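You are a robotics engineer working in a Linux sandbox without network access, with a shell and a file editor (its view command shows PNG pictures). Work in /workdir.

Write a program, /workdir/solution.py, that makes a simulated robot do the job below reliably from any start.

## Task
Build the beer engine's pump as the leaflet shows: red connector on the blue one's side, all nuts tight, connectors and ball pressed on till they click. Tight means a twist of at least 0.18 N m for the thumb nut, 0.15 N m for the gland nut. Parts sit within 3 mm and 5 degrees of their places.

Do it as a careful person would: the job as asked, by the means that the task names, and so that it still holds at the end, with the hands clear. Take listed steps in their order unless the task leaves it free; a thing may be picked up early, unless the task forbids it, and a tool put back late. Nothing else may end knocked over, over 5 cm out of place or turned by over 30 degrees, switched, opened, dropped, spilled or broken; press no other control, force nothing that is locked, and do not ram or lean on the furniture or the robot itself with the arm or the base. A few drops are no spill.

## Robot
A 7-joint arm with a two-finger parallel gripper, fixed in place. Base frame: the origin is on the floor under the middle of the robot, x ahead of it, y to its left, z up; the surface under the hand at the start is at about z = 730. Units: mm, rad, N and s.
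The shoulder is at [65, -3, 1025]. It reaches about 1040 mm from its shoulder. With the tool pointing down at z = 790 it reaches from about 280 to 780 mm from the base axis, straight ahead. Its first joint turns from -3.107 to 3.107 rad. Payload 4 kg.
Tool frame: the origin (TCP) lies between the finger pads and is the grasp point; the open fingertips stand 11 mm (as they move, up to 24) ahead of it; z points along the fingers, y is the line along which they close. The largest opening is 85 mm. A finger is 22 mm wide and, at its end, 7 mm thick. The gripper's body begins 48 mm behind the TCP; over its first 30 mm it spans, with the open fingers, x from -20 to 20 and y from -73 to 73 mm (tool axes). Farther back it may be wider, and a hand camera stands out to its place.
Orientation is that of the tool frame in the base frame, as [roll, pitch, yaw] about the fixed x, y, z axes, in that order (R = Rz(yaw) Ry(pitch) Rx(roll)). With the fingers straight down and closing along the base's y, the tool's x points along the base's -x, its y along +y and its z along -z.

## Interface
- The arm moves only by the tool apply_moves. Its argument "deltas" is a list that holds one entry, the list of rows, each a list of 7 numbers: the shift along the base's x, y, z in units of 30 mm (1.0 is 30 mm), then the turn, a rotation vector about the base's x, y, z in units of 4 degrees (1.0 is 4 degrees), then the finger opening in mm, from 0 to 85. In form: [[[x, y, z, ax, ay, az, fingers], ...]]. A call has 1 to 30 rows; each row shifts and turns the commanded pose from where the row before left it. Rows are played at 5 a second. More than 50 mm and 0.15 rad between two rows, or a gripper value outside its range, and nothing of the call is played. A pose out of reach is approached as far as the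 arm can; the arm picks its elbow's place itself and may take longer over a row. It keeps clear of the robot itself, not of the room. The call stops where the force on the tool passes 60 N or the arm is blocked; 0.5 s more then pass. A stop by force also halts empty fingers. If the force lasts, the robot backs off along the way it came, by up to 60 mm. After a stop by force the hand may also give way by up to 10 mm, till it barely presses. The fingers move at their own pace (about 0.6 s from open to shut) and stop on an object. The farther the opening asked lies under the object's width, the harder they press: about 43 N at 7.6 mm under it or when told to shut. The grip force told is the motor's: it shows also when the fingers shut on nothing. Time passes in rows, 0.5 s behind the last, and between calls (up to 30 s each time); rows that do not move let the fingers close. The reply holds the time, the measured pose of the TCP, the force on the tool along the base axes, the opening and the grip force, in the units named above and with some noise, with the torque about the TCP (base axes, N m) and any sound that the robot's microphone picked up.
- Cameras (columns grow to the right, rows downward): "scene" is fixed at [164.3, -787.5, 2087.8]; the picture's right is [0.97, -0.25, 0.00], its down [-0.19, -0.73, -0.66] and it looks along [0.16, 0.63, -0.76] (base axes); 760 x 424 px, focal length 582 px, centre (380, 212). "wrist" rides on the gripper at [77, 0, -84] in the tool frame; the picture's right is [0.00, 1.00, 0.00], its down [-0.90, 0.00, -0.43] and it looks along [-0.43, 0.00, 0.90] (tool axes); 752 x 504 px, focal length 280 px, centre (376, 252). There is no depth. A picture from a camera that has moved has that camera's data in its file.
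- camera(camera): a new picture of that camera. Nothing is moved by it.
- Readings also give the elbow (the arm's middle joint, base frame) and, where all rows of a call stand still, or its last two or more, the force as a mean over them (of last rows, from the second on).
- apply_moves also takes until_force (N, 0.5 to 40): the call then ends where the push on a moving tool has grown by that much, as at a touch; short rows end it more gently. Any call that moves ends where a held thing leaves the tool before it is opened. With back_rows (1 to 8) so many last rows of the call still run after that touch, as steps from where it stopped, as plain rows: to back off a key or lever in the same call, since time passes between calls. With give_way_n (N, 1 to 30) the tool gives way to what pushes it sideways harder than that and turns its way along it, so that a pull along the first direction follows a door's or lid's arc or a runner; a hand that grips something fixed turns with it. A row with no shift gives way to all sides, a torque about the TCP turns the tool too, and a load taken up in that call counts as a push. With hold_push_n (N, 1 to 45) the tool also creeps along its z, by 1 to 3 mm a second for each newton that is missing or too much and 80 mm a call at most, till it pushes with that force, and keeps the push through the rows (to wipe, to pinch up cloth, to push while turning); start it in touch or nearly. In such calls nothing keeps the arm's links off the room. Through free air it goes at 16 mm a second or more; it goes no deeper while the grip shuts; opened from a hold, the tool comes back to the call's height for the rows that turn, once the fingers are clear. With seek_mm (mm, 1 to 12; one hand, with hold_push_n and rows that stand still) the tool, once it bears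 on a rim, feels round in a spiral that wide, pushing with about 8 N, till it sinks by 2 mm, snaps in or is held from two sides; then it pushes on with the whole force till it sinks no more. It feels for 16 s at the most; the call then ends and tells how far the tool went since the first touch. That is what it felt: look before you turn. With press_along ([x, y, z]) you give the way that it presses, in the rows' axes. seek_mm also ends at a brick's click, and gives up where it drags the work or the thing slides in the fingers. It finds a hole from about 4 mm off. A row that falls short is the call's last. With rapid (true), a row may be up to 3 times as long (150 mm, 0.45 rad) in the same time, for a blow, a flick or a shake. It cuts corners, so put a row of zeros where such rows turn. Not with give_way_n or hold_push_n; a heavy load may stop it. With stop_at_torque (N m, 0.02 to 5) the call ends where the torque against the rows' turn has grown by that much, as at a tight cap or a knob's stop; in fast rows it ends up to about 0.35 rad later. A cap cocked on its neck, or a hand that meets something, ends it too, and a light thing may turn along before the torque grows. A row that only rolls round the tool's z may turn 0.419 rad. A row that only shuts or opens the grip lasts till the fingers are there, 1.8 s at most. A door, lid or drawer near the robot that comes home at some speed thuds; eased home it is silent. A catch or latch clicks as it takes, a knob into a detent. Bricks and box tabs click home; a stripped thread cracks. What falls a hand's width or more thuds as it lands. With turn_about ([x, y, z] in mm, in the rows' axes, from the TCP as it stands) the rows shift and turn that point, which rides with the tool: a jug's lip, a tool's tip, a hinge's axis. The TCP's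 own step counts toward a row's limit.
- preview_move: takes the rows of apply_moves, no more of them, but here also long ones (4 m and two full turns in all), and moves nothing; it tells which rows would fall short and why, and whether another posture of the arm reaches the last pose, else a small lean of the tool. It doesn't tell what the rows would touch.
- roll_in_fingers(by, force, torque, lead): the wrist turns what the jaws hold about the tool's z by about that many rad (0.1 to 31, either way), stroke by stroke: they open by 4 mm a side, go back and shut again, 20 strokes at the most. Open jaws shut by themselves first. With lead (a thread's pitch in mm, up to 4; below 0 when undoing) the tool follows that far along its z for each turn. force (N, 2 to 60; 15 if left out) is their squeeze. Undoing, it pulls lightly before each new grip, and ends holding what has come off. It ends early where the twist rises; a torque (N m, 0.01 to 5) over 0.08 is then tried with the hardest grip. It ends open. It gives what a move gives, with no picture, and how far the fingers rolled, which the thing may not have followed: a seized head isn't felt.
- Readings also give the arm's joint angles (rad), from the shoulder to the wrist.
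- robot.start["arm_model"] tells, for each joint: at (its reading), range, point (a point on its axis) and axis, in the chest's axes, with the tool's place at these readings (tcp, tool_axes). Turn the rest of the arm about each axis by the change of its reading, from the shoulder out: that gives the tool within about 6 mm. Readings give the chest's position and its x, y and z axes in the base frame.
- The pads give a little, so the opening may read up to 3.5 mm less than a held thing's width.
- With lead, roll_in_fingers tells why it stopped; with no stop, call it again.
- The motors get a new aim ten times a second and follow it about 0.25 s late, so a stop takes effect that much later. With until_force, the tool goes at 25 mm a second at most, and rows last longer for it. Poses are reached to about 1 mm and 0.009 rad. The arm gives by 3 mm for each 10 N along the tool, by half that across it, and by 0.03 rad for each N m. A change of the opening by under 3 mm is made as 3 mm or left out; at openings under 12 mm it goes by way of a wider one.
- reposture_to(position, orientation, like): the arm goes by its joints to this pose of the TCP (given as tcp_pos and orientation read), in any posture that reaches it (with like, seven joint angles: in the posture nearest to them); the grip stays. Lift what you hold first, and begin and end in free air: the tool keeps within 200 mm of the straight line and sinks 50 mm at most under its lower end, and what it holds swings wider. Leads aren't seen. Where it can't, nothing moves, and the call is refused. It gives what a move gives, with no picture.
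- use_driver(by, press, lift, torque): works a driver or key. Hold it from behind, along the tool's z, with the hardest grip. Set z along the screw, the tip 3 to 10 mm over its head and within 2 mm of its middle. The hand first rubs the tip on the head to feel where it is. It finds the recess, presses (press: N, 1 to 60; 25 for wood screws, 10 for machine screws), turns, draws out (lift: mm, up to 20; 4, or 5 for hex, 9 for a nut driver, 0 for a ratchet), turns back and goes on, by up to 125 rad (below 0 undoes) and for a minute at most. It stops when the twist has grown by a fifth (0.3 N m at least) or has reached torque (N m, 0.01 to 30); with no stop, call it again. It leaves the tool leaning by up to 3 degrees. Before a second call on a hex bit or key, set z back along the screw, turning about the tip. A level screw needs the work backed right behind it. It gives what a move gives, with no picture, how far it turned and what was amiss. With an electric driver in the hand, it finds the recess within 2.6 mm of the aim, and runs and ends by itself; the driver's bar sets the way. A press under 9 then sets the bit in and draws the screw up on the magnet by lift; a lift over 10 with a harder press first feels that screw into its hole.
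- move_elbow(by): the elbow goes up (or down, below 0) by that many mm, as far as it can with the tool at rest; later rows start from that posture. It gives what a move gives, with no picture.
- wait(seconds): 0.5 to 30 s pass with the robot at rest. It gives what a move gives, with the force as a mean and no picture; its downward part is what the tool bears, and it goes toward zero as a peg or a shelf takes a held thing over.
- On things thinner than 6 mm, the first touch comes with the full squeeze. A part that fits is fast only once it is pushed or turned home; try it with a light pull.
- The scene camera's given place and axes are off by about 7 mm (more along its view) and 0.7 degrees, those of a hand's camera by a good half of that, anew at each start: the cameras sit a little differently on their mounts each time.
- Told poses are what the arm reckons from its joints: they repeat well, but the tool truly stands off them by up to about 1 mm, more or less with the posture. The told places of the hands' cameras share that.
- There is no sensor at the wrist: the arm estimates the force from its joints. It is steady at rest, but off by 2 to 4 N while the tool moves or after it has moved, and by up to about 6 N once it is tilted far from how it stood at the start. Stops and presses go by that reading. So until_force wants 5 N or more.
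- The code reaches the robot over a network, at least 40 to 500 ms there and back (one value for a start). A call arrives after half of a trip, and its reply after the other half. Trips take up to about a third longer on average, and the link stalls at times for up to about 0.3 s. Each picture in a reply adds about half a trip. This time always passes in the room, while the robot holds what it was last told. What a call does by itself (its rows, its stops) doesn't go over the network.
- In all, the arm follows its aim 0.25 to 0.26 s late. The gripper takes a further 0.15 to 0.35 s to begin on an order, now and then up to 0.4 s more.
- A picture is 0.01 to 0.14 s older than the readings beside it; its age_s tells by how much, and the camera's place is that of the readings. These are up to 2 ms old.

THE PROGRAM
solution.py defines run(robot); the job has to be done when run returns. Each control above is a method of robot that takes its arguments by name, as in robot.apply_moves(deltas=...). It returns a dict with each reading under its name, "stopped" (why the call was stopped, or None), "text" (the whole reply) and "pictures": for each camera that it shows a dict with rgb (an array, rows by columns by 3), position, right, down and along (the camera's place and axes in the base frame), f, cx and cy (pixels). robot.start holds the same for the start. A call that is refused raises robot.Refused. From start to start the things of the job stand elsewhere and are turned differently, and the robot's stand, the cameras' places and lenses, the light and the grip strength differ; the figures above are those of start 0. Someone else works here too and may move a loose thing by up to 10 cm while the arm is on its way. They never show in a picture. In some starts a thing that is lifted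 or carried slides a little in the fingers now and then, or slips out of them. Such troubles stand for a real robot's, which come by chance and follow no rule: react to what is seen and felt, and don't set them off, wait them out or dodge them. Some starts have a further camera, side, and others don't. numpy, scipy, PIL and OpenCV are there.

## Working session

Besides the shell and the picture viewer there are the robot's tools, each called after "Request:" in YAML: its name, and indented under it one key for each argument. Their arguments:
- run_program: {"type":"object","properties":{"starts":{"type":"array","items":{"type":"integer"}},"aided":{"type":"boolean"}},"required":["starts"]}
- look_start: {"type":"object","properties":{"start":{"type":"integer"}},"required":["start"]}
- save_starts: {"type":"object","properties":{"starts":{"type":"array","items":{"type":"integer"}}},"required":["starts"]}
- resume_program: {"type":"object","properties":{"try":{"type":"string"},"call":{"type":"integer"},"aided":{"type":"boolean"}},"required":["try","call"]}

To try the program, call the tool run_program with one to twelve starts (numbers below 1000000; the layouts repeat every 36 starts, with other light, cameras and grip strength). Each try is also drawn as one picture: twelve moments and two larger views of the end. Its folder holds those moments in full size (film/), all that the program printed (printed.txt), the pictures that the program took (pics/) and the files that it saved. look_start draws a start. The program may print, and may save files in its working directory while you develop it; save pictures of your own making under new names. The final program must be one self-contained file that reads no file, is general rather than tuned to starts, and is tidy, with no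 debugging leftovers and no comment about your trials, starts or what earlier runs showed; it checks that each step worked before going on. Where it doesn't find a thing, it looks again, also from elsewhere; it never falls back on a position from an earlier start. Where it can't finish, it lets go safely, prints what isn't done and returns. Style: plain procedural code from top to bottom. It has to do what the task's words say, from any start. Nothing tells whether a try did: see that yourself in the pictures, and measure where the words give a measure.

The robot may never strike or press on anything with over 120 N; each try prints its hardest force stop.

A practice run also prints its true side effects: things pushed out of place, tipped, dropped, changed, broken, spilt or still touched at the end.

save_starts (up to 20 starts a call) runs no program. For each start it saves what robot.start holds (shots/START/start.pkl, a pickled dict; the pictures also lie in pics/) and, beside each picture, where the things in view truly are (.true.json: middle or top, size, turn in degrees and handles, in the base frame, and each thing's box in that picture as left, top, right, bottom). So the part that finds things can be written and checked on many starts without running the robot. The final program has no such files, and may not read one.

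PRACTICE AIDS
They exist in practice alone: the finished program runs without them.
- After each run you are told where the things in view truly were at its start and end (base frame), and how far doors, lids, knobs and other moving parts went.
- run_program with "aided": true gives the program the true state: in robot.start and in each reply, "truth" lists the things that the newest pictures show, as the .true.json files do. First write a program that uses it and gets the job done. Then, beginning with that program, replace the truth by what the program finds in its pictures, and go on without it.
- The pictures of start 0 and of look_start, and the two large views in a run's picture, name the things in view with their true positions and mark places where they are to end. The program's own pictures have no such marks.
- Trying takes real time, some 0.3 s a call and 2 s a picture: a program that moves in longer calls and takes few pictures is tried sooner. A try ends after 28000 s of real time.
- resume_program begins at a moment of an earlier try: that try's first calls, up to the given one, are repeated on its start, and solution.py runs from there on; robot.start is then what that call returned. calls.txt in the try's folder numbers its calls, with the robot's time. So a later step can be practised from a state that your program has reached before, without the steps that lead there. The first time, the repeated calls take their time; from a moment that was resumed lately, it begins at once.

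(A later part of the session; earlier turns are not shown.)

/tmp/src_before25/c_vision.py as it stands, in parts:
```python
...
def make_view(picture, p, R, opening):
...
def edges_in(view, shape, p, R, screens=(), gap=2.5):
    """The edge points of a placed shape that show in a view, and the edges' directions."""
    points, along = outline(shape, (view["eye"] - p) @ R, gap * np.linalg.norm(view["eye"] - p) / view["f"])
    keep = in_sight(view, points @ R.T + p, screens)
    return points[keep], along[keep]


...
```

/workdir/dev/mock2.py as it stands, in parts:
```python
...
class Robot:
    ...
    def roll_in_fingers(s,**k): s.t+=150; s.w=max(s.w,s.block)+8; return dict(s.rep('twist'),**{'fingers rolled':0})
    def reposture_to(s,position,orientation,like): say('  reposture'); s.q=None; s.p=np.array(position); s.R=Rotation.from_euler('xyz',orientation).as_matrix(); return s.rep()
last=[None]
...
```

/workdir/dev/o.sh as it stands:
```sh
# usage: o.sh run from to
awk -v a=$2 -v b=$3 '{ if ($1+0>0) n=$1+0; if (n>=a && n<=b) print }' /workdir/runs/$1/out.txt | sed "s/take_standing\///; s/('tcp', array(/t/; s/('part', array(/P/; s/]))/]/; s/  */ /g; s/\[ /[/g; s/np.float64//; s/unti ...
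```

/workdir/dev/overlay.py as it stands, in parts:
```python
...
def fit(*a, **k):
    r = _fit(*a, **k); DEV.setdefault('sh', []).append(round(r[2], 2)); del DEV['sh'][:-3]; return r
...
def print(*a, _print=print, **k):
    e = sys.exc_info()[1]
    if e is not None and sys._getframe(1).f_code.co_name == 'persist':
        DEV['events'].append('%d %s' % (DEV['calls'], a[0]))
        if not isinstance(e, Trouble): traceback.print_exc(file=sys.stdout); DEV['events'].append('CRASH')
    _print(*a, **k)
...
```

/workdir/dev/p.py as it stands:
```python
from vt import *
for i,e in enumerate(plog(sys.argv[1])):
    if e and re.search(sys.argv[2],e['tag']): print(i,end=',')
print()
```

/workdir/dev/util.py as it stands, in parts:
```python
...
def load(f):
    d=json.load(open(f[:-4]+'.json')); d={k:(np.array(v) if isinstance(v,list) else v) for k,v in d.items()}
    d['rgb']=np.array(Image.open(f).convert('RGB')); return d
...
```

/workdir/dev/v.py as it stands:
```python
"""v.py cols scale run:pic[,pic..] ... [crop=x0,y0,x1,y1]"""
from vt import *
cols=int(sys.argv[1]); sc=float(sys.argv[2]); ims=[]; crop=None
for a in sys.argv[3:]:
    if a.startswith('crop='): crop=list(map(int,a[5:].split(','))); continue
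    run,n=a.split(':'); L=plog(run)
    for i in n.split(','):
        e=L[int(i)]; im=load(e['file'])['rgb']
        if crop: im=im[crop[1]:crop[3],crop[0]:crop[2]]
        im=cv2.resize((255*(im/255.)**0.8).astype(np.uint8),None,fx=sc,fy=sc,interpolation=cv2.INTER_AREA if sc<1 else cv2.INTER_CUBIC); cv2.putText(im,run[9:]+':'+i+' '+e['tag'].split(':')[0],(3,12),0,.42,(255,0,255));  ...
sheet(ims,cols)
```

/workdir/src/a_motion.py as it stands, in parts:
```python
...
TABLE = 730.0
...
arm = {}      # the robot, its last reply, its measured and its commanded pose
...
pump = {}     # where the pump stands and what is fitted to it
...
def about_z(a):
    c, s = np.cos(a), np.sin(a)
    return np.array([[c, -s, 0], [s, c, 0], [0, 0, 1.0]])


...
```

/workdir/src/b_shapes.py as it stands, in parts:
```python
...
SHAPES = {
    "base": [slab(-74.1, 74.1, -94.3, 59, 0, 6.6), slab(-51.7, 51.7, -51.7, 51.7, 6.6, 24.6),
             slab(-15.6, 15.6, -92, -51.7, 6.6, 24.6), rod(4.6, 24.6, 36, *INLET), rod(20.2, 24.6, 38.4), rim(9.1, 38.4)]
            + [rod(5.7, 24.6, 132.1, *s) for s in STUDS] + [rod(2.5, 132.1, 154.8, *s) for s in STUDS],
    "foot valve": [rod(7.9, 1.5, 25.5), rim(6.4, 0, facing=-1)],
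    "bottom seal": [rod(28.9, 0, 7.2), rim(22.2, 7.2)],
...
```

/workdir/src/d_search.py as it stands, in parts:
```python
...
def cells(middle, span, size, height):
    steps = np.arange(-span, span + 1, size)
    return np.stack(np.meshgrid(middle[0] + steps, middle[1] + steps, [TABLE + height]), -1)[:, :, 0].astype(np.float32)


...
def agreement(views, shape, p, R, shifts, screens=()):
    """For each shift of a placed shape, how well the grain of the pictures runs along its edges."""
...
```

View /workdir/runs/026_start205/film.png

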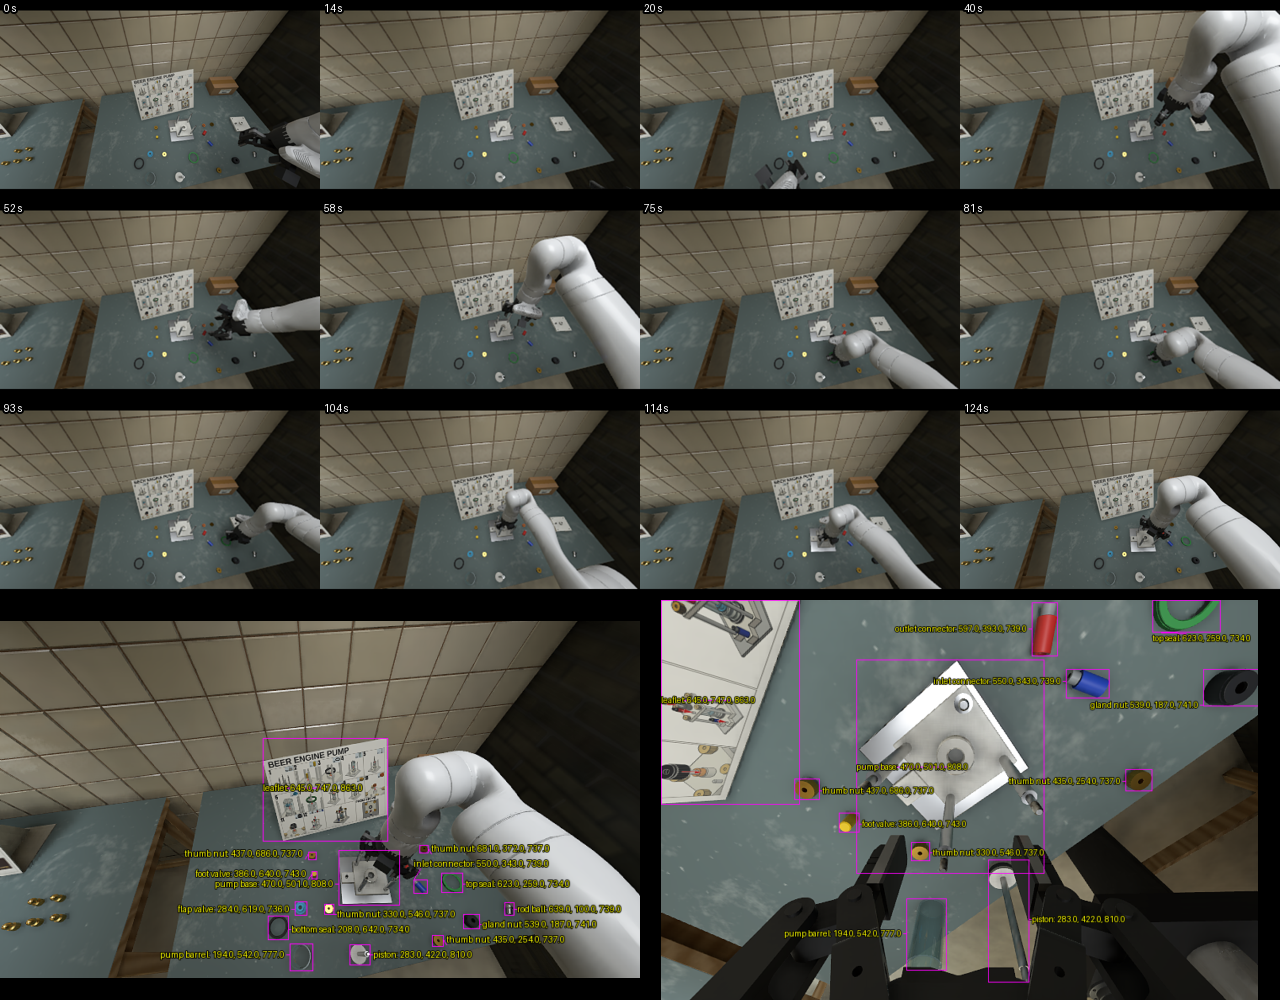

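```bash
cd /workdir/dev; cat > t20.py <<'E'
from vt import *
import resource
d='/workdir/runs/026_start205/pics/'
fs=sorted(glob.glob(d+'*.png'))[-2:]
arm['trim']=np.array([0.72,-1.59,-1.24,2.19,-0.81,-0.68]); arm['held']=None
views=[]
for f in fs:
    pic=load(f); A=np.c_[pic['right'],pic['down'],pic['along']]
    T=np.array([[0,1,0],[-.9,0,-.43],[-.43,0,.9]]).T; R=A@np.linalg.inv(T); p=np.array(pic['position'])-R@[77,0,-84]
    views.append(make_view(pic,p,R,60))
pump.update(p=np.array([478.09,482.29,730.52]),fitted={})
best=max((fit(SHAPES['base'],pump['p'],about_z(a),views,[4,4,0,0,0,.04]) for a in np.arange(0,1,.05)),key=lambda x:x[2])
print(best[0],np.arctan2(best[1][1,0],best[1][0,0]),best[2])
pump['R']=best[1]
t=time.time(); shifts = cells([0, 0], 120, 3, -TABLE).reshape(-1, 3)
s=agreement(views,SHAPES['base'],pump['p'],pump['R'],shifts); print(time.time()-t, resource.getrusage(0).ru_maxrss/1024, [len(edges_in(v,SHAPES['base'],pump['p'],pump['R'],(),4.0)[0]) for v in views])
E
python3 t20.py; grep -n "base" /workdir/runs/026_start205/out.txt | head -5 | cut -c1-200
```

```text
[480.15 485.83 730.52] 0.6329822502078692 0.5446410107084482
0.7633287906646729 517.578125 [675, 617]
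23:    > search base [533.04 522.29 730.  ] [0. 0. 1.] 0.72
55:  37 70s draw_base_nearer/move_aside/take_anyhow/take/look_from/travel   ('tcp', array([414.6, 394.4, 928.5])) F [ 0.7  2.6 -0.4] w 14.0 0.1 q [-0.18  0.11  1.15 -0.04] 
56:  38 71s draw_base_nearer/move_aside/take_anyhow/take/look_from/travel   ('tcp', array([415.4, 394.5, 883.2])) F [-0.2 -0.1 -1.1] w 14.0 0.0 q [-0.17  0.12  1.03 -0.05] 
57:  39 pic 18 draw_base_nearer/move_aside/take_anyhow/take/look_from/look
59:  40 72s draw_base_nearer/move_aside/take_anyhow/take/travel   ('tcp', array([414.7, 393.8, 794.6])) F [-0.1  1.7  0.4] w 14.0 0.0 q [-0.15  0.14  0.83 -0.07] 
```

```bash
cd /workdir; bash dev/o.sh 026_start192 270 300 190
```

```text
 270 pic 73 take/confirm/find/sweep/lf/look
 271 486s take/confirm/find/sweep/lf/travel t[564.5, 423.2, 971.3] F [0.8 2.8 1.2] w 85.1 0.0 q [-0.15 0.11 0.91 -0.06] 
 272 pic 74 take/confirm/find/sweep/lf/look
 273 488s take/confirm/find/sweep/lf/travel t[667.4, 255.1, 970.8] F [0.7 2.5 0.6] w 85.1 0.1 q [-0.07 0.06 0.91 -0.03] 
 274 pic 75 take/confirm/find/sweep/lf/look
 275 491s take/confirm/find/sweep/lf/travel t[716. , 64. , 971.5] F [-0.4 2.9 1.5] w 85.1 0.1 q [-0.01 -0.01 0.9 0.02] 
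 276 pic 76 take/confirm/find/sweep/lf/look
 277 494s take/confirm/find/sweep/lf/travel t[488.9, -2.3, 971.1] F [1. 3.5 1.1] w 85.1 0.1 q [0.01 -0.02 0.76 0.03] 
 278 pic 77 take/confirm/find/sweep/lf/look
 279 498s take/confirm/find/sweep/lf/travel t[455.4, 166.3, 971.3] F [1. 1.9 1.6] w 85.1 0.1 q [-0.16 0.06 0.77 -0.05] 
 280 pic 78 take/confirm/find/sweep/lf/look
 281 501s take/confirm/find/sweep/lf/travel t[358.6, 307. , 971. ] F [2.1 3. 1.8] w 85.1 0.1 q [-0.33 0.12 0.76 -0.1 ] 
 282 pic 79 take/confirm/find/sweep/lf/look
 283 503s take/confirm/find/sweep/lf/travel t[214.2, 399.2, 971.4] F [1.6 2.6 0.9] w 85.1 0.1 q [-0.5 0.18 0.77 -0.17] 
 284 pic 80 take/confirm/find/sweep/lf/look
 285 506s take/confirm/find/sweep/lf/travel t[46.5, 428. , 970.8] F [2.3 2.4 0.8] w 85.1 0.1 q [-0.65 0.26 0.78 -0.24] 
 286 pic 81 take/confirm/find/sweep/lf/look
 > search top block [512.18 333.9 730. ] [0. 0. 1.] 0.83
 287 514s take/confirm/find/look_round/lf/travel t[478.5, 353.9, 967.6] F [0.1 0.4 0. ] w 85.1 0.0 q [0.01 0.01 1.27 -1.27] 
 288 516s take/confirm/find/look_round/lf/travel t[477.9, 353.9, 816.9] F [0.9 1. 0.8] w 85.1 0.0 q [0.02 0.01 0.9 -1.28] 
 289 pic 82 take/confirm/find/look_round/lf/look
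 290 519s take/confirm/find/look_round/lf/travel t[479.9, 308.7, 817.7] F [1.2 0.7 1. ] w 85.1 0.0 q [-0.31 0.29 0.83 -0.23] 
 291 pic 83 take/confirm/find/look_round/lf/look
 292 523s take/confirm/find/look_round/lf/travel t[523.6, 293.6, 817.8] F [0.8 1.8 0.8] w 85.1 0.1 q [-0.62 0.54 1. 0.89] 
 293 526s take/confirm/find/look_round/lf/travel move_elbow t[522.6, 293.4, 817.8] F [-0.1 2.6 1. ] w 85.1 0.0 q [-0.26 0.2 0.92 1.13] 
 294 pic 84 take/confirm/find/look_round/lf/look
 > search top block [481.29 365.05 730. ] [0. 0. 1.] 0.19
top block: it is not to be found
 295 529s free_hand/rise t[522.3, 293.2, 847.1] F [0.8 1.2 0.7] w 85.1 0.0 q [-0.27 0.2 0.98 1.14] 
== top block 295
 296 534s find/sweep/lf/travel t[40.9, 658.5, 971.3] F [1.8 2.2 -0.6] w 85.1 0.0 q [-0.23 0.2 0.91 -0.12] 
 297 pic 85 find/sweep/lf/look
 298 537s find/sweep/lf/travel t[236.8, 634.4, 971.5] F [0.2 2.4 1.6] w 85.1 0.0 q [-0.14 0.12 0.91 -0.07] 
 299 pic 86 find/sweep/lf/look
 300 540s find/sweep/lf/travel t[416. , 553.9, 971.1] F [-0.1 4.4 0.8] w 85.1 0.1 q [-0.09 0.06 0.91 -0.03] 
```

```bash
cd /workdir; grep -n -E "^ *> (search|confirm)|^==|^[a-z].*: " runs/026_start192/out.txt | sed -n '30,80p' | cut -c1-150 | tail -32; cd dev; python3 v.py 3 0.55 026_start192:82,83,84,67,68,69
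```

```text
270:== flap valve 190
273:    > confirm flap valve True [108.85 658.69 730.  ] [0. 0. 1.] 0.91
277:    > confirm flap valve True [109.25 658.41 730.  ] [0. 0. 1.] 0.85
278:    > confirm flap valve True [109.15 658.5  730.  ] [0. 0. 1.] 0.86
307:== top seal 216
311:    > confirm top seal True [180.69 487.87 730.  ] [0. 0. 1.] 0.92
315:    > confirm top seal True [180.97 487.52 730.  ] [0. 0. 1.] 0.87
316:    > confirm top seal True [180.84 487.6  730.  ] [0. 0. 1.] 0.87
354:== top block 249
358:    > confirm top block True [598.48 384.06 730.  ] [0. 0. 1.] 0.92
361:    > search top block [521.46 416.03 730.  ] [0. 0. 1.] 0.05
366:    > search top block [512.3  333.57 730.  ] [0. 0. 1.] 0.85
373:    > search top block [478.12 358.62 730.  ] [0. 0. 1.] 0.16
396:    > search top block [512.18 333.9  730.  ] [0. 0. 1.] 0.83
405:    > search top block [481.29 365.05 730.  ] [0. 0. 1.] 0.19
406:top block: it is not to be found
408:== top block 295
431:    > search top block [512.33 333.96 730.  ] [0. 0. 1.] 0.82
439:    > search top block [481.36 365.21 730.  ] [0. 0. 1.] 0.18
440:top block: it is not to be found
442:== top block 325
465:    > search top block [512.22 334.19 730.  ] [0. 0. 1.] 0.8
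474:    > search top block [481.13 365.49 730.  ] [0. 0. 1.] 0.2
475:top block: it is not to be found
477:== top block 356
500:    > search top block [512.33 333.94 730.  ] [0. 0. 1.] 0.8
508:    > search top block [484.47 367.78 730.  ] [0. 0. 1.] 0.19
509:top block: it is not to be found
511:== top block 386
534:    > search top block [512.42 334.15 730.  ] [0. 0. 1.] 0.79
543:    > search top block [490.42 392.02 730.  ] [0. 0. 1.] 0.15
544:top block: it is not to be found
```

View /tmp/a.png

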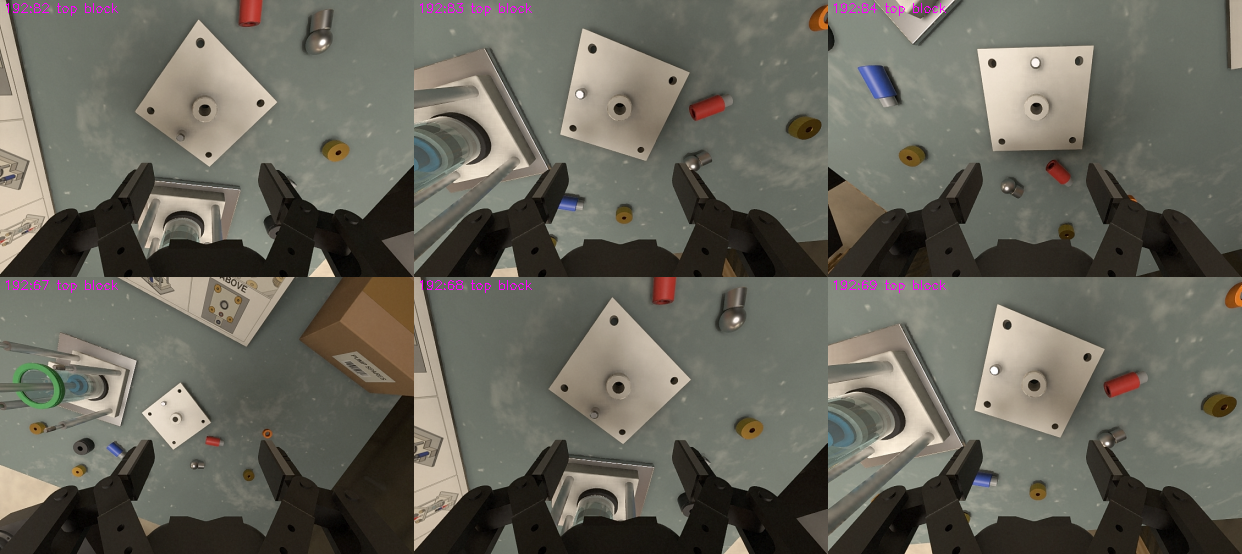

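```bash
cd /workdir/runs; for d in 026_*; do echo "## $d"; grep -E "left the tool|^[a-z].*: " $d/out.txt | grep -v "not to be found" | sed "s/take_standing\///; s/('tcp', array(/t/; s/('part', array(/P/; s/]))/]/; s/  */ /g; s/ q \[[^]]*\]//" | cut -c1-210 | head -12; done; grep -h "left the tool" 026_start191/out.txt | head -1 | cut -c150-600
```

```text
## 026_start184
top block: it does not go on
 382 751s free_hand/set_down/travel P[-173.22, 136.87, 175.56] F [-0.1 -1.6 -1.3] w 0.0 30.6 heard: thud | stopped in row 3: the held thing left the tool; the commanded pose is now the measured one
top block: it slipped out of the fingers
## 026_start185
top block: it has slid in the fingers
top block: it has slid in the fingers
 443 1270s move_aside/set_down/travel P[233.95, 67.44, 50.75] F [0.1 0. 1.8] w 0.0 24.9 stopped in row 6: the held thing left the tool; the commanded pose is now the measured one
thumb nut 4: it slipped out of the fingers
## 026_start187
 273 510s bring/travel P[-201.12, 97.35, 87.8 ] F [ 0.6 1.8 -1. ] w 0.0 29.7 stopped in row 3: the held thing left the tool; the commanded pose is now the measured one
thumb nut 1: it slipped out of the fingers
 334 805s bring/travel P[-122.73, -256.6 , 93.61] F [-0.5 0.8 -0.1] w 0.0 29.4 stopped in row 6: the held thing left the tool; the commanded pose is now the measured one
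thumb nut 2: it slipped out of the fingers
 449 1208s bring/travel P[-300.14, -357.38, 134. ] F [-0.9 0.7 0.2] w 0.0 29.5 heard: thud | stopped in row 5: the held thing left the tool; the commanded pose is now the measured one
thumb nut 3: it slipped out of the fingers
## 026_start190
## 026_start191
 118 200s move_aside/set_down/travel P[205.62, 24.47, 38.98] F [-1.9 1. -0.3] w 26.3 2.8 heard: thud | stopped in row 6: the held thing left the tool; the commanded pose is now the measured one
barrel: it slipped out of the fingers
## 026_start192
## 026_start194
ball: it could not be gripped
ball: it could not be gripped
ball: it could not be gripped
ball: it could not be gripped
ball: it could not be gripped
## 026_start195
## 026_start199
piston: it does not go on
piston: it does not go on
 364 500s free_hand/set_down/travel P[-274.11, -79.21, 163.5 ] F [-1.2 -1.5 1.3] w 0.0 25.6 heard: thud | stopped in row 1: the held thing left the tool; the commanded pose is now the measured one
piston: it slipped out of the fingers
## 026_start205
## 026_start207
 140 258s bring/travel P[-295.89, -81.67, 165. ] F [-0.1 0.8 -0.8] w 0.0 24.7 heard: thud | stopped in row 6: the held thing left the tool; the commanded pose is now the measured one
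barrel: it slipped out of the fingers
## 026_start214
top block: it has slid in the fingers
 290 485s bring/travel P[ 60.81, -274.72, 130.2 ] F [ 0. 0.4 -1.4] w 0.0 27.3 stopped in row 5: the held thing left the tool; the commanded pose is now the measured one
thumb nut 1: it slipped out of the fingers
.11] heard: thud | stopped in row 6: the held thing left the tool; the commanded pose is now the measured one
```

```bash
cd /workdir; bash dev/o.sh 026_start184 288 384 150 | sed 's/ q \[[^]]*\]//' | grep -v "^ *[0-9]* [0-9]*s feel_in P" | head -70; echo; bash dev/o.sh 026_start191 100 119 190
```

```text
 288 601s feel_in/lower uf=8 P[-0.35, -2.74, 151.8 ] F [0.8 -1.6 -1.4] w 23.2 37.4 
 289 602s feel_in/hold_at uf=10 P[-1.16, -0.1 , 153.57] F [-0.2 -0.5 -2.3] w 23.2 37.9 
 292 607s feel_in/lower uf=10 P[-0.18, -1. , 146.55] F [-0.7 -1.5 -0.7] w 23.2 38.4 stopped in row 6: the force on the tool ch
 294 pic 74 feel_in/look
 > check_hold top block [-0.11 0.6 0.01] 0.35
 > check_firm [0.35, 0.41]
 295 611s feel_in/hold_at uf=10 P[-0.14, 1.38, 149.49] F [-1.7 -0.8 -1.2] w 23.2 37.4 
 299 617s feel_in/lower uf=10 P[-0.19, 0.51, 146.38] F [0.9 -0.6 0.2] w 23.2 37.9 stopped in row 5: the force on the tool cha
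 301 620s feel_in/hold_at uf=10 P[0.11, -0.55, 149.15] F [0.7 -1. -1.5] w 23.2 37.7 
 302 622s feel_in/lower uf=10 P[-0.39, -0.65, 146.55] F [-0.3 -2.9 0.9] w 23.2 37.2 stopped in row 5: the force on the tool ch
 304 626s feel_in/hold_at uf=10 P[1.01, 0.86, 148.97] F [1.1 -0.8 -2. ] w 23.2 37.7 
 306 629s feel_in/lower uf=10 P[0.89, 0.21, 146.67] F [-0.3 -1.3 1.1] w 23.2 37.1 stopped in row 4: the force on the tool chan
 308 pic 75 feel_in/look
 > check_hold top block [0.1 0.24 0. ] 0.36
 > check_firm [0.36, 0.43]
 309 633s feel_in/hold_at uf=10 P[-0.86, 1.12, 149.09] F [0.4 -1.4 -2.8] w 23.2 37.5 
 312 637s feel_in/lower uf=10 P[-0.67, -1.01, 146.55] F [0.9 -1.2 0.6] w 23.2 37.6 stopped in row 5: the force on the tool cha
 314 640s feel_in/hold_at uf=10 P[0.66, 0.18, 148.08] F [2.2 -1.6 -1.9] w 23.2 37.7 
 316 643s feel_in/lower uf=10 P[1.07, -1.56, 146.42] F [0.3 -2.5 -0.1] w 23.2 38.0 stopped in row 5: the force on the tool ch
 318 646s feel_in/hold_at uf=10 P[-0.36, 2.13, 149.42] F [1.4 -1. -1.3] w 23.2 37.7 
 322 652s feel_in/lower uf=10 P[-0.37, 0.34, 146.39] F [-0.7 -1.9 2.1] w 23.2 38.0 stopped in row 4: the force on the tool ch
 324 pic 76 feel_in/look
 > check_hold top block [-0.13 0.19 0.01] 0.34
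 > check_firm [0.34, 0.4]
 325 656s feel_in/hold_at uf=10 P[-0.34, -1.07, 149.83] F [-0.3 -1.5 -2.3] w 23.2 37.8 
 326 659s feel_in/lower uf=10 P[-0.6 , -1.23, 146.43] F [0.1 -2. -0.1] w 23.2 38.1 stopped in row 5: the force on the tool ch
 328 662s feel_in/hold_at uf=10 P[1.08, 1.12, 149.49] F [1.1 -1.2 -3. ] w 23.2 37.9 
 332 668s feel_in/lower uf=10 P[1.74, 0.96, 146.69] F [0.8 -1.8 -0.1] w 23.2 37.2 stopped in row 5: the force on the tool chan
 334 671s feel_in/hold_at uf=10 P[-2.07, 0.56, 149.09] F [-1.3 -1.8 -3.3] w 23.2 37.9 
 336 674s feel_in/lower uf=10 P[-1.83, 0.39, 146.48] F [0.4 -2.6 -0.6] w 23.2 37.6 stopped in row 4: the force on the tool cha
 338 pic 77 feel_in/look
 > check_hold top block [-0.15 0.49 0.01] 0.34
 > check_firm [0.34, 0.41]
 339 678s feel_in/hold_at uf=10 P[1.25, -1.24, 148.62] F [0.7 -1.5 -2.7] w 23.2 38.4 
 341 681s feel_in/lower uf=10 P[0.54, -2.09, 146.22] F [-1.1 -2. 0.5] w 23.2 37.8 stopped in row 5: the force on the tool chan
 343 684s feel_in/hold_at uf=10 P[0.44, 2.25, 149.12] F [1.7 -0.9 -1.7] w 23.2 38.0 
 345 687s feel_in/lower uf=10 P[0.51, 1.57, 146.5 ] F [1.2 -1.6 0.3] w 23.2 37.8 stopped in row 4: the force on the tool chang
 347 690s feel_in/hold_at uf=10 P[-1.31, -0.1 , 148.66] F [0.4 -1.7 -1.6] w 23.2 37.9 
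 349 695s feel_in/lower uf=10 P[-2.06, -1.28, 146.33] F [0.5 -0.9 0.8] w 23.2 38.0 stopped in row 5: the force on the tool cha
 351 pic 78 feel_in/look
 > check_hold top block [-0.27 0.46 0.01] 0.34
 > check_firm [0.34, 0.42]
 352 699s feel_in/hold_at uf=10 P[1.74, -0.14, 149.15] F [1.2 -1.7 -2.7] w 23.2 37.7 
 353 701s feel_in/lower uf=10 P[1.75, -0.35, 146.35] F [-0.6 -1.5 -0.8] w 23.2 37.8 stopped in row 5: the force on the tool c
 355 704s feel_in/hold_at uf=10 P[-0.49, 2.16, 149.52] F [1.2 -0.3 -1.9] w 23.2 37.3 
 357 707s feel_in/lower uf=10 P[-0.88, 1.6 , 146.31] F [-0.9 -1.2 0.2] w 23.2 37.8 stopped in row 5: the force on the tool cha
 359 710s feel_in/hold_at uf=10 P[-0.55, -1.45, 148.93] F [-0.2 -1.9 -2. ] w 23.2 37.9 
 362 715s feel_in/lower uf=10 P[-0.44, -2.52, 146.2 ] F [0. -0.7 -0.6] w 23.2 37.7 stopped in row 5: the force on the tool cha
 364 pic 79 feel_in/look
 > check_hold top block [-0.15 0.29 0.01] 0.36
 > check_firm [0.36, 0.43]
 365 718s feel_in/hold_at uf=10 P[1.34, 1.32, 149.5 ] F [1.8 -1.9 -1.3] w 23.2 38.0 
 366 720s feel_in/lower uf=10 P[1.65, 1.61, 146.2 ] F [0.4 -2.4 3.5] w 23.2 37.6 stopped in row 4: the force on the tool change
 368 723s feel_in/hold_at uf=10 P[-1.93, 0.09, 149.07] F [-0.9 -1.5 -1.9] w 23.2 37.8 
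 369 725s feel_in/lower uf=10 P[-2.02, -0.12, 146.37] F [-0.5 -1.2 0.9] w 23.2 37.8 stopped in row 4: the force on the tool cha
 371 728s feel_in/hold_at uf=10 P[1.12, -1.63, 149.11] F [0.7 -2.1 -2.6] w 23.2 37.5 
 374 734s feel_in/lower uf=10 P[1.63, -2.32, 146.21] F [-0.9 -2.6 -0.1] w 23.2 38.0 stopped in row 5: the force on the tool cha
 376 pic 80 feel_in/look
 > check_hold top block [0.01 0.26 0. ] 0.34
 > check_firm [0.34, 0.4]
 377 738s feel_in/hold_at uf=10 P[-0.23, 2.74, 149.14] F [1.3 -0.2 -1.4] w 23.2 38.0 
 378 740s feel_in/lower uf=10 P[-0.41, 2.83, 146.33] F [0.6 -2. -0.7] w 23.2 38.0 stopped in row 5: the force on the tool chan
top block: it does not go on
 380 743s free_hand/rise P[0.49, 1.83, 180.42] F [0.5 -0.8 -4. ] w 23.2 38.2 
 381 750s free_hand/set_down/travel P[-173.56, 135.81, 233.55] F [-0.7 0.2 -2. ] w 23.2 37.9 
 382 751s free_hand/set_down/travel P[-173.22, 136.87, 175.56] F [-0.1 -1.6 -1.3] w 0.0 30.6 heard: thud | stopped in row 3:
 383 pic 81 free_hand/set_down/travel/look
top block: it slipped out of the fingers
 384 754s free_hand/set_grip t[505.7, 179.3, 949.1] F [0.6 -1.8 -1.5] w 12.0 0.0 

 100 167s seen_in_place/inspect/lf/travel t[342.6, 416.9, 927.1] F [-0.6 1. 0.3] w 60.3 0.0 q [0.29 -0.17 1.1 -0.77] 
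 101 pic 32 seen_in_place/inspect/lf/look
 102 171s seen_in_place/inspect/lf/travel t[362.5, 403.3, 928.2] F [-1.1 0.7 -0.8] w 60.3 0.0 q [-0.15 0.09 1.1 0.85] 
 103 pic 33 seen_in_place/inspect/lf/look
 > refit_pump 0.17 [359.28 419.15 730. ] 0.84
 > seen_in_place bottom seal True [-0.16 0.4 26. ] [0.88, 0.88] 0.77 []
== barrel 103
 104 176s move_aside/take_anyhow/take/lf/travel t[383.2, 703.8, 926.5] F [-1.4 0.4 -1. ] w 70.3 0.1 q [0.09 -0.04 0.77 -0.08] 
 105 pic 34 move_aside/take_anyhow/take/lf/look
 > confirm barrel True [417.92 760.57 730. ] [0. 0. 1.] 0.66
 106 178s move_aside/take_anyhow/take/travel t[414.8, 756. , 871.8] F [-1.9 0.9 -0.2] w 70.3 0.1 q [0.09 -0.04 0.87 -0.08] 
 107 179s move_aside/take_anyhow/take/travel t[414.2, 755.7, 858.6] F [-1.5 0.3 0.2] w 70.3 0.1 q [0.09 -0.04 0.83 -0.08] 
 108 pic 35 move_aside/take_anyhow/take/look
 > confirm barrel True [418.44 760.92 730. ] [0. 0. 1.] 0.65
 > confirm barrel True [418.3 760.8 730. ] [0. 0. 1.] 0.62
 109 182s move_aside/take_anyhow/take uf=12 t[414.8, 756. , 819.8] F [-1.9 1.5 0.1] w 70.3 0.1 q [0.09 -0.04 0.76 -0.08] 
 112 186s move_aside/take_anyhow/take t[416.3, 756.1, 817.9] F [-1. 1.3 0.4] w 70.3 0.0 q [0.09 -0.04 0.76 -0.09] 
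 113 188s move_aside/take_anyhow/take/set_grip t[416.1, 756.7, 818.5] F [-0.5 1.6 1.8] w 50.7 37.5 q [0.1 -0.04 0.77 -0.09] 
 114 190s move_aside/take_anyhow/take/pause wait t[416.1, 756.6, 818.5] F [-0.3 1.9 2.3] w 50.7 37.6 q [0.1 -0.04 0.77 -0.09] 
 115 191s move_aside/take_anyhow/take P[-209.83, 275.68, 27.89] F [-1.8 0.4 -2. ] w 50.7 37.3 q [0.09 -0.04 0.82 -0.09] 
 116 pic 36 move_aside/take_anyhow/take/look
 > check_hold barrel [0.46 -0.67 0.25] 0.7
 117 198s move_aside/set_down/travel P[204.88, 25.23, 184.1 ] F [-0.9 2. -1. ] w 50.7 37.3 q [0.2 -0.08 0.55 0.04] 
 118 200s move_aside/set_down/travel P[205.62, 24.47, 38.98] F [-1.9 1. -0.3] w 26.3 2.8 q [0.08 -0.15 0.1 0.11] heard: thud | stopped in row 6: the held thing left the tool; the commanded p
 119 pic 37 move_aside/set_down/travel/look
barrel: it slipped out of the fingers
```

```bash
cd /workdir; bash dev/o.sh 026_start184 255 288 150 | sed 's/ q \[[^]]*\]//' | tail -42; cat dev/t16.py; cd dev; python3 p.py 026_start184 "top block" | cut -c1-60
```

```text
 255 535s move_aside/take_anyhow/take/travel t[773.2, 264.5, 804.4] F [0.4 -1.1 0.6] w 44.1 0.1 
 256 pic 68 move_aside/take_anyhow/take/look
 > confirm top block True [772.7 265.89 730. ] [0. 0. 1.] 0.84
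 > confirm top block True [772.63 265.88 730. ] [0. 0. 1.] 0.84
 257 538s move_aside/take_anyhow/take uf=12 t[772.7, 264.5, 782.1] F [0.5 -1.6 0.9] w 44.1 0.1 
 261 543s move_aside/take_anyhow/take t[772.5, 265.3, 779.1] F [-1.1 -1. 1.1] w 44.1 0.2 
 262 545s move_aside/take_anyhow/take/set_grip t[772.4, 265.5, 779.6] F [-1.3 -0.9 1.1] w 23.6 37.9 
 263 547s move_aside/take_anyhow/take/pause wait t[772.4, 265.5, 779.6] F [-1.4 -0.8 1.2] w 23.6 37.7 
 264 549s move_aside/take_anyhow/take P[-282.18, -118.86, 25.39] F [0.5 -1.9 -1.7] w 23.6 38.2 
 265 pic 69 move_aside/take_anyhow/take/look
 > check_hold top block [0.17 -0.35 0.03] 0.8
 266 554s move_aside/set_down/travel P[-174.83, 140.08, 54.5 ] F [1.3 -2.5 -1.2] w 23.6 37.9 
 267 556s move_aside/set_down/travel P[-174.76, 141.42, 23.53] F [0.9 -2. -1.1] w 23.6 38.3 
 268 558s move_aside/set_down uf=8 P[-175.14, 141.68, 9.13] F [0. -1.9 -0.5] w 23.6 38.1 
 269 560s move_aside/set_down uf=6 P[-175.37, 140.93, 4.41] F [0. -1.1 -0.3] w 23.6 37.5 
 270 562s move_aside/set_down/let_go/set_grip t[505.9, 177.3, 778.8] F [-0.3 -1.5 0.9] w 44.1 0.1 
 271 563s move_aside/set_down/let_go/rise t[506.4, 177.8, 819.4] F [-0.6 -1.7 -0.5] w 44.1 0.1 
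 272 565s take/lf/travel t[505.7, 178.2, 903.5] F [0.3 -2.5 -1.6] w 44.1 0.0 
 273 pic 70 take/lf/look
 > confirm top block True [505.78 177.71 730. ] [0. 0. 1.] 0.82
 274 568s take/travel t[506.5, 176.4, 804.1] F [-0.1 -2. 0.5] w 44.1 0.0 
 275 pic 71 take/look
 > confirm top block True [506.22 177.61 730. ] [0. 0. 1.] 0.88
 > confirm top block True [506.15 177.64 730. ] [0. 0. 1.] 0.83
 276 571s take uf=12 t[507.2, 177. , 781.4] F [0.7 -1.7 1.3] w 44.1 0.1 
 279 575s take t[506.5, 177.6, 777.3] F [0.4 -1.5 2.3] w 44.1 0.1 
 280 577s take/set_grip t[506.7, 177.7, 777.7] F [0.6 -1.5 2.2] w 23.6 37.5 
 281 579s take/pause wait t[506.7, 177.7, 777.7] F [0.7 -1.6 2.1] w 23.6 37.6 
 282 581s take P[-175.15, 141.37, 31.93] F [0.4 -2.2 -2.8] w 23.6 38.1 
 283 pic 72 take/look
 > check_hold top block [-0.18 -0.26 0. ] 0.87
 284 589s bring/travel P[-5.74, -0.5 , 224.08] F [0.4 -2.1 -1.7] w 23.2 37.7 
 285 592s bring/travel P[-0.93, -2.8 , 225.82] F [1. -2.3 -1.9] w 23.2 37.8 
 286 pic 73 bring/look
 > check_hold top block [-0.16 0.64 0.01] 0.38
 > check_firm [0.38, 0.49]
 > refit_pump 0.52 [498.91 403. 730.01] 0.69
 > sight top block [0.82 -3.52] 0.0
 287 595s feel_in/hold_at uf=10 P[0.72, -3.7 , 204.79] F [0.1 -3.4 -1.9] w 23.2 38.1 
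 288 601s feel_in/lower uf=8 P[-0.35, -2.74, 151.8 ] F [0.8 -1.6 -1.4] w 23.2 37.4 
from vt import *
ims=[]
for a in sys.argv[1:]:
    run,i=a.split(':'); L=plog(run); e=L[int(i)]; state(run); restore(e); v=VV(e); k=kind_of(e['held'])
    ims.append(draw(v,[(SHAPES[k],*held_pose())],size=380,pad=25,tag=a+' '+k))
sheet(ims,3)
67,68,69,70,71,72,73,74,75,76,77,78,79,80,81,82,83,84,85,86,
```

```bash
cd /workdir/dev; for r in 185 214; do bash o.sh 026_start$r 0 2000 130 | grep -B5 "has slid" | grep -E "pic|check"; done; python3 t16.py 026_start184:72 026_start184:73 026_start184:74 026_start184:80
```

```text
 283 pic 72 feel_in/look
 > check_hold top block [-0.01 0.58 -0. ] 0.8
 300 pic 75 take/look
 > check_hold top block [0.13 0.57 -0. ] 0.81
 302 pic 76 bring/look
 > check_hold top block [0.37 -0.26 0.01] 0.25
 246 pic 65 feel_in/look
 > check_hold top block [0.25 0.01 0. ] 0.67
```

View /tmp/a.png

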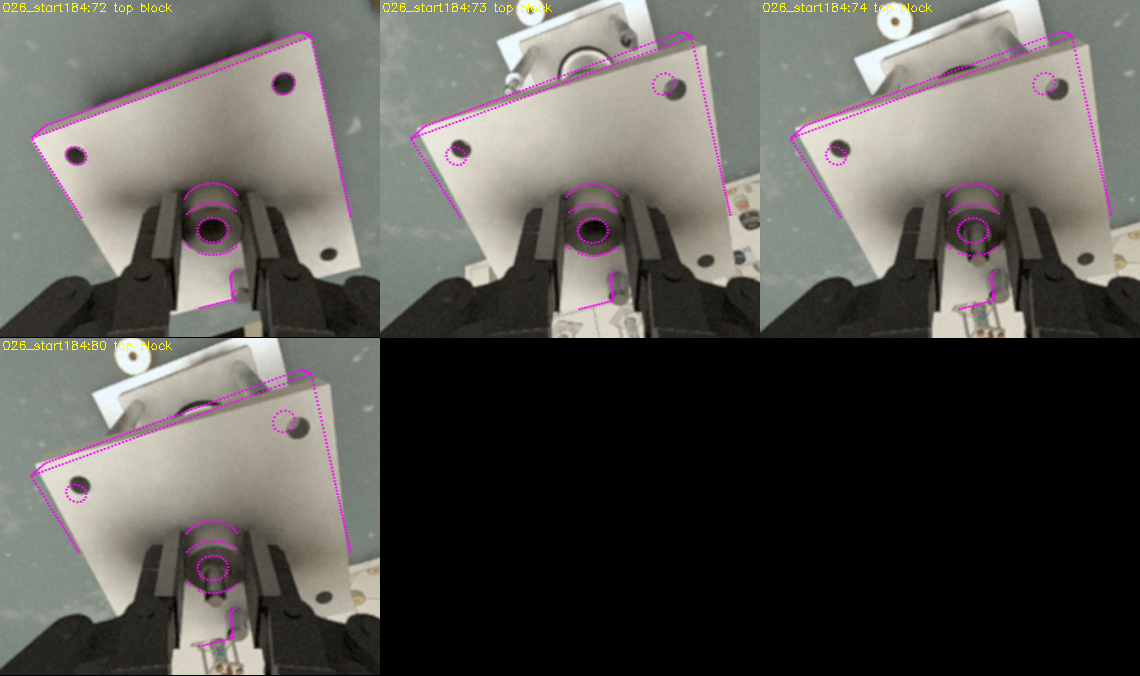

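```bash
cd /workdir/dev; bash o.sh 026_start185 268 284 140 | sed 's/ q \[[^]]*\]//'; bash o.sh 026_start214 232 247 140 | sed 's/ q \[[^]]*\]//'; bash o.sh 026_start199 140 175 150 | sed 's/ q \[[^]]*\]//' | tail -32; python3 t16.py 026_start185:71 026_start185:72 026_start185:75 026_start185:76 026_start214:64 026_start214:65
```

```text
 268 450s take P[242.47, 57.45, 28.3 ] F [1.2 0.2 -0.9] w 23.6 38.5 
 269 pic 70 take/look
 > check_hold top block [-0.02 0.13 -0. ] 0.8
 270 456s bring/travel P[0.5 , 1.63, 224.6 ] F [0.4 0.7 -2.1] w 23.6 39.1 
 271 pic 71 bring/look
 > check_hold top block [1.32 0.47 0. ] 0.79
 > check_firm [0.79, 0.8]
 > refit_pump 0.66 [453.75 497.41 730. ] 0.92
 > sight top block [-0.32 3.03] 0.0
 272 458s feel_in/hold_at uf=10 P[1.2 , 3.25, 202.18] F [1.4 -0.6 -1.5] w 23.6 38.6 
 276 466s feel_in/lower uf=8 P[0.17, 1.93, 152.48] F [-0.2 1.5 0.4] w 23.6 38.6 
 277 467s feel_in/hold_at uf=10 P[1.27, 0.67, 151.51] F [0. 0.5 0. ] w 23.2 38.7 
 281 472s feel_in/lower uf=10 P[-0.11, -0.47, 146.71] F [0.6 -0.5 -0.6] w 23.2 39.2 stopped in row 6: the force on
 282 473s feel_in P[-0.03, -0.57, 150.41] F [1.1 -1.3 -1.1] w 23.2 38.5 
 283 pic 72 feel_in/look
 > check_hold top block [-0.01 0.58 -0. ] 0.8
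top block: it has slid in the fingers
 284 475s free_hand/rise P[-0.07, 0.04, 181.01] F [0.4 0. -1.5] w 23.2 38.5 
 232 pic 63 take/look
 > check_hold top block [-0.28 -0.21 -0. ] 0.83
 233 395s bring/travel P[0.69, -1.57, 224.5 ] F [1.8 -0.8 -2.7] w 23.2 33.8 
 234 pic 64 bring/look
 > check_hold top block [0.73 -0.11 -0.01] 0.52
 > check_firm [0.52, 0.44]
 > refit_pump 0.44 [547.28 378.84 730. ] 0.87
 > sight top block [0.56 1.36] 0.0
 235 398s feel_in/hold_at uf=10 P[1.09, 0.24, 203. ] F [1.6 -0.3 -1.8] w 23.2 33.5 
 239 406s feel_in/lower uf=8 P[0.45, 1.73, 152.1 ] F [1.8 -0.9 -1.4] w 23.2 34.0 
 240 406s feel_in/hold_at uf=10 P[1.36, -0.39, 151.3 ] F [0.2 0.8 -3.4] w 23.2 33.6 
 244 412s feel_in/lower uf=10 P[0.7 , 0.63, 146.5 ] F [0.5 0.8 0.1] w 23.2 33.9 stopped in row 6: the force on the 
 245 414s feel_in P[0.59, 0.1 , 150.4 ] F [0.6 0.7 -4.7] w 23.2 33.5 
 246 pic 65 feel_in/look
 > check_hold top block [0.25 0.01 0. ] 0.67
top block: it has slid in the fingers
 247 415s free_hand/rise P[0.23, 0.18, 180.1 ] F [1.3 -0.1 -4. ] w 23.2 34.4 
 147 241s take P[-273.69, -78.22, 28.1 ] F [-1.7 0.5 -1.7] w 9.9 32.9 
 148 pic 44 take/look
 > check_hold piston [-0.13 -0.3 -0. ] 0.87
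 149 245s bring/travel P[0.15, 0.92, 177.9 ] F [-1.2 0.3 -1. ] w 9.9 33.2 
 150 246s bring/travel P[-0.13, 0.78, 154.9 ] F [-2.1 -0.3 -0.9] w 9.9 33.0 
 151 pic 45 bring/look
 > check_hold piston [0.12 -0.11 0. ] 0.68
 > check_firm [0.68, 0.76]
 > refit_pump 0.46 [395.08 395.4 730. ] 0.86
 > sight piston [-0.75 0.3 ] 0.73
 152 248s feel_in/hold_at uf=10 P[-0.42, 1.06, 132.6 ] F [-1.4 0.6 -0.1] w 9.9 32.4 
 156 257s feel_in/lower uf=7 P[-0.27, 0.78, 44.9 ] F [-2.8 -0.4 4.1] w 9.9 33.1 
 157 259s feel_in/lower uf=7 P[-0.34, 0.99, 45.1 ] F [-2.5 -0.5 0.8] w 9.9 33.0 stopped in row 2: the force on the tool chan
 158 260s feel_in P[-0.27, 0.92, 48.4 ] F [-1.2 0.8 -1. ] w 9.9 33.2 
 159 pic 46 feel_in/look
 > check_hold piston [-0.36 0.18 -0. ] 0.58
 > check_firm [0.58, 0.62]
 160 261s feel_in/hold_at uf=10 P[-1.59, 0.2 , 48.1 ] F [-1.2 0.4 -1. ] w 9.9 33.3 
 164 266s feel_in/lower uf=7 P[-0.69, 0.78, 45.2 ] F [-0.9 -1. -0.5] w 9.9 32.8 stopped in row 4: the force on the tool chang
 165 267s feel_in P[-0.48, 0.42, 48.7 ] F [-1.8 0.8 -2.1] w 9.9 33.2 
 166 268s feel_in/hold_at uf=10 P[-1.08, -0.44, 48.2 ] F [-2.5 0.7 -1. ] w 9.9 32.9 
 167 270s feel_in/lower uf=7 P[-1.31, -0.23, 45.31] F [-1.3 0.9 0.1] w 9.9 32.8 stopped in row 4: the force on the tool chan
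 168 271s feel_in P[-1.24, -0.45, 48.71] F [-1. 0.8 -1. ] w 9.9 32.7 
 169 272s feel_in/hold_at uf=10 P[0.16, 1.07, 48.1 ] F [-1.5 1.2 -0.8] w 9.9 33.2 
 170 273s feel_in/lower uf=7 P[0.02, 1.07, 45.2 ] F [-1.7 -0.5 1.6] w 9.9 32.9 stopped in row 4: the force on the tool change
 171 274s feel_in P[0.09, 1. , 48.7 ] F [-1. 1.1 -1.2] w 9.9 32.8 
 172 pic 47 feel_in/look
 > check_hold piston [0.3 0.2 0. ] 0.63
 > check_firm [0.63, 0.57]
 173 275s feel_in/hold_at uf=10 P[-1.59, -0.1 , 48.41] F [0.2 -0.1 -0.6] w 9.9 32.6 
 174 277s feel_in/lower uf=7 P[-1.37, -0.17, 45.41] F [-0.8 0.1 0.9] w 9.9 32.5 stopped in row 4: the force on the tool chan
 175 278s feel_in P[-1.66, -0.17, 49.61] F [-1.7 -0.1 -1. ] w 9.9 32.6 
```

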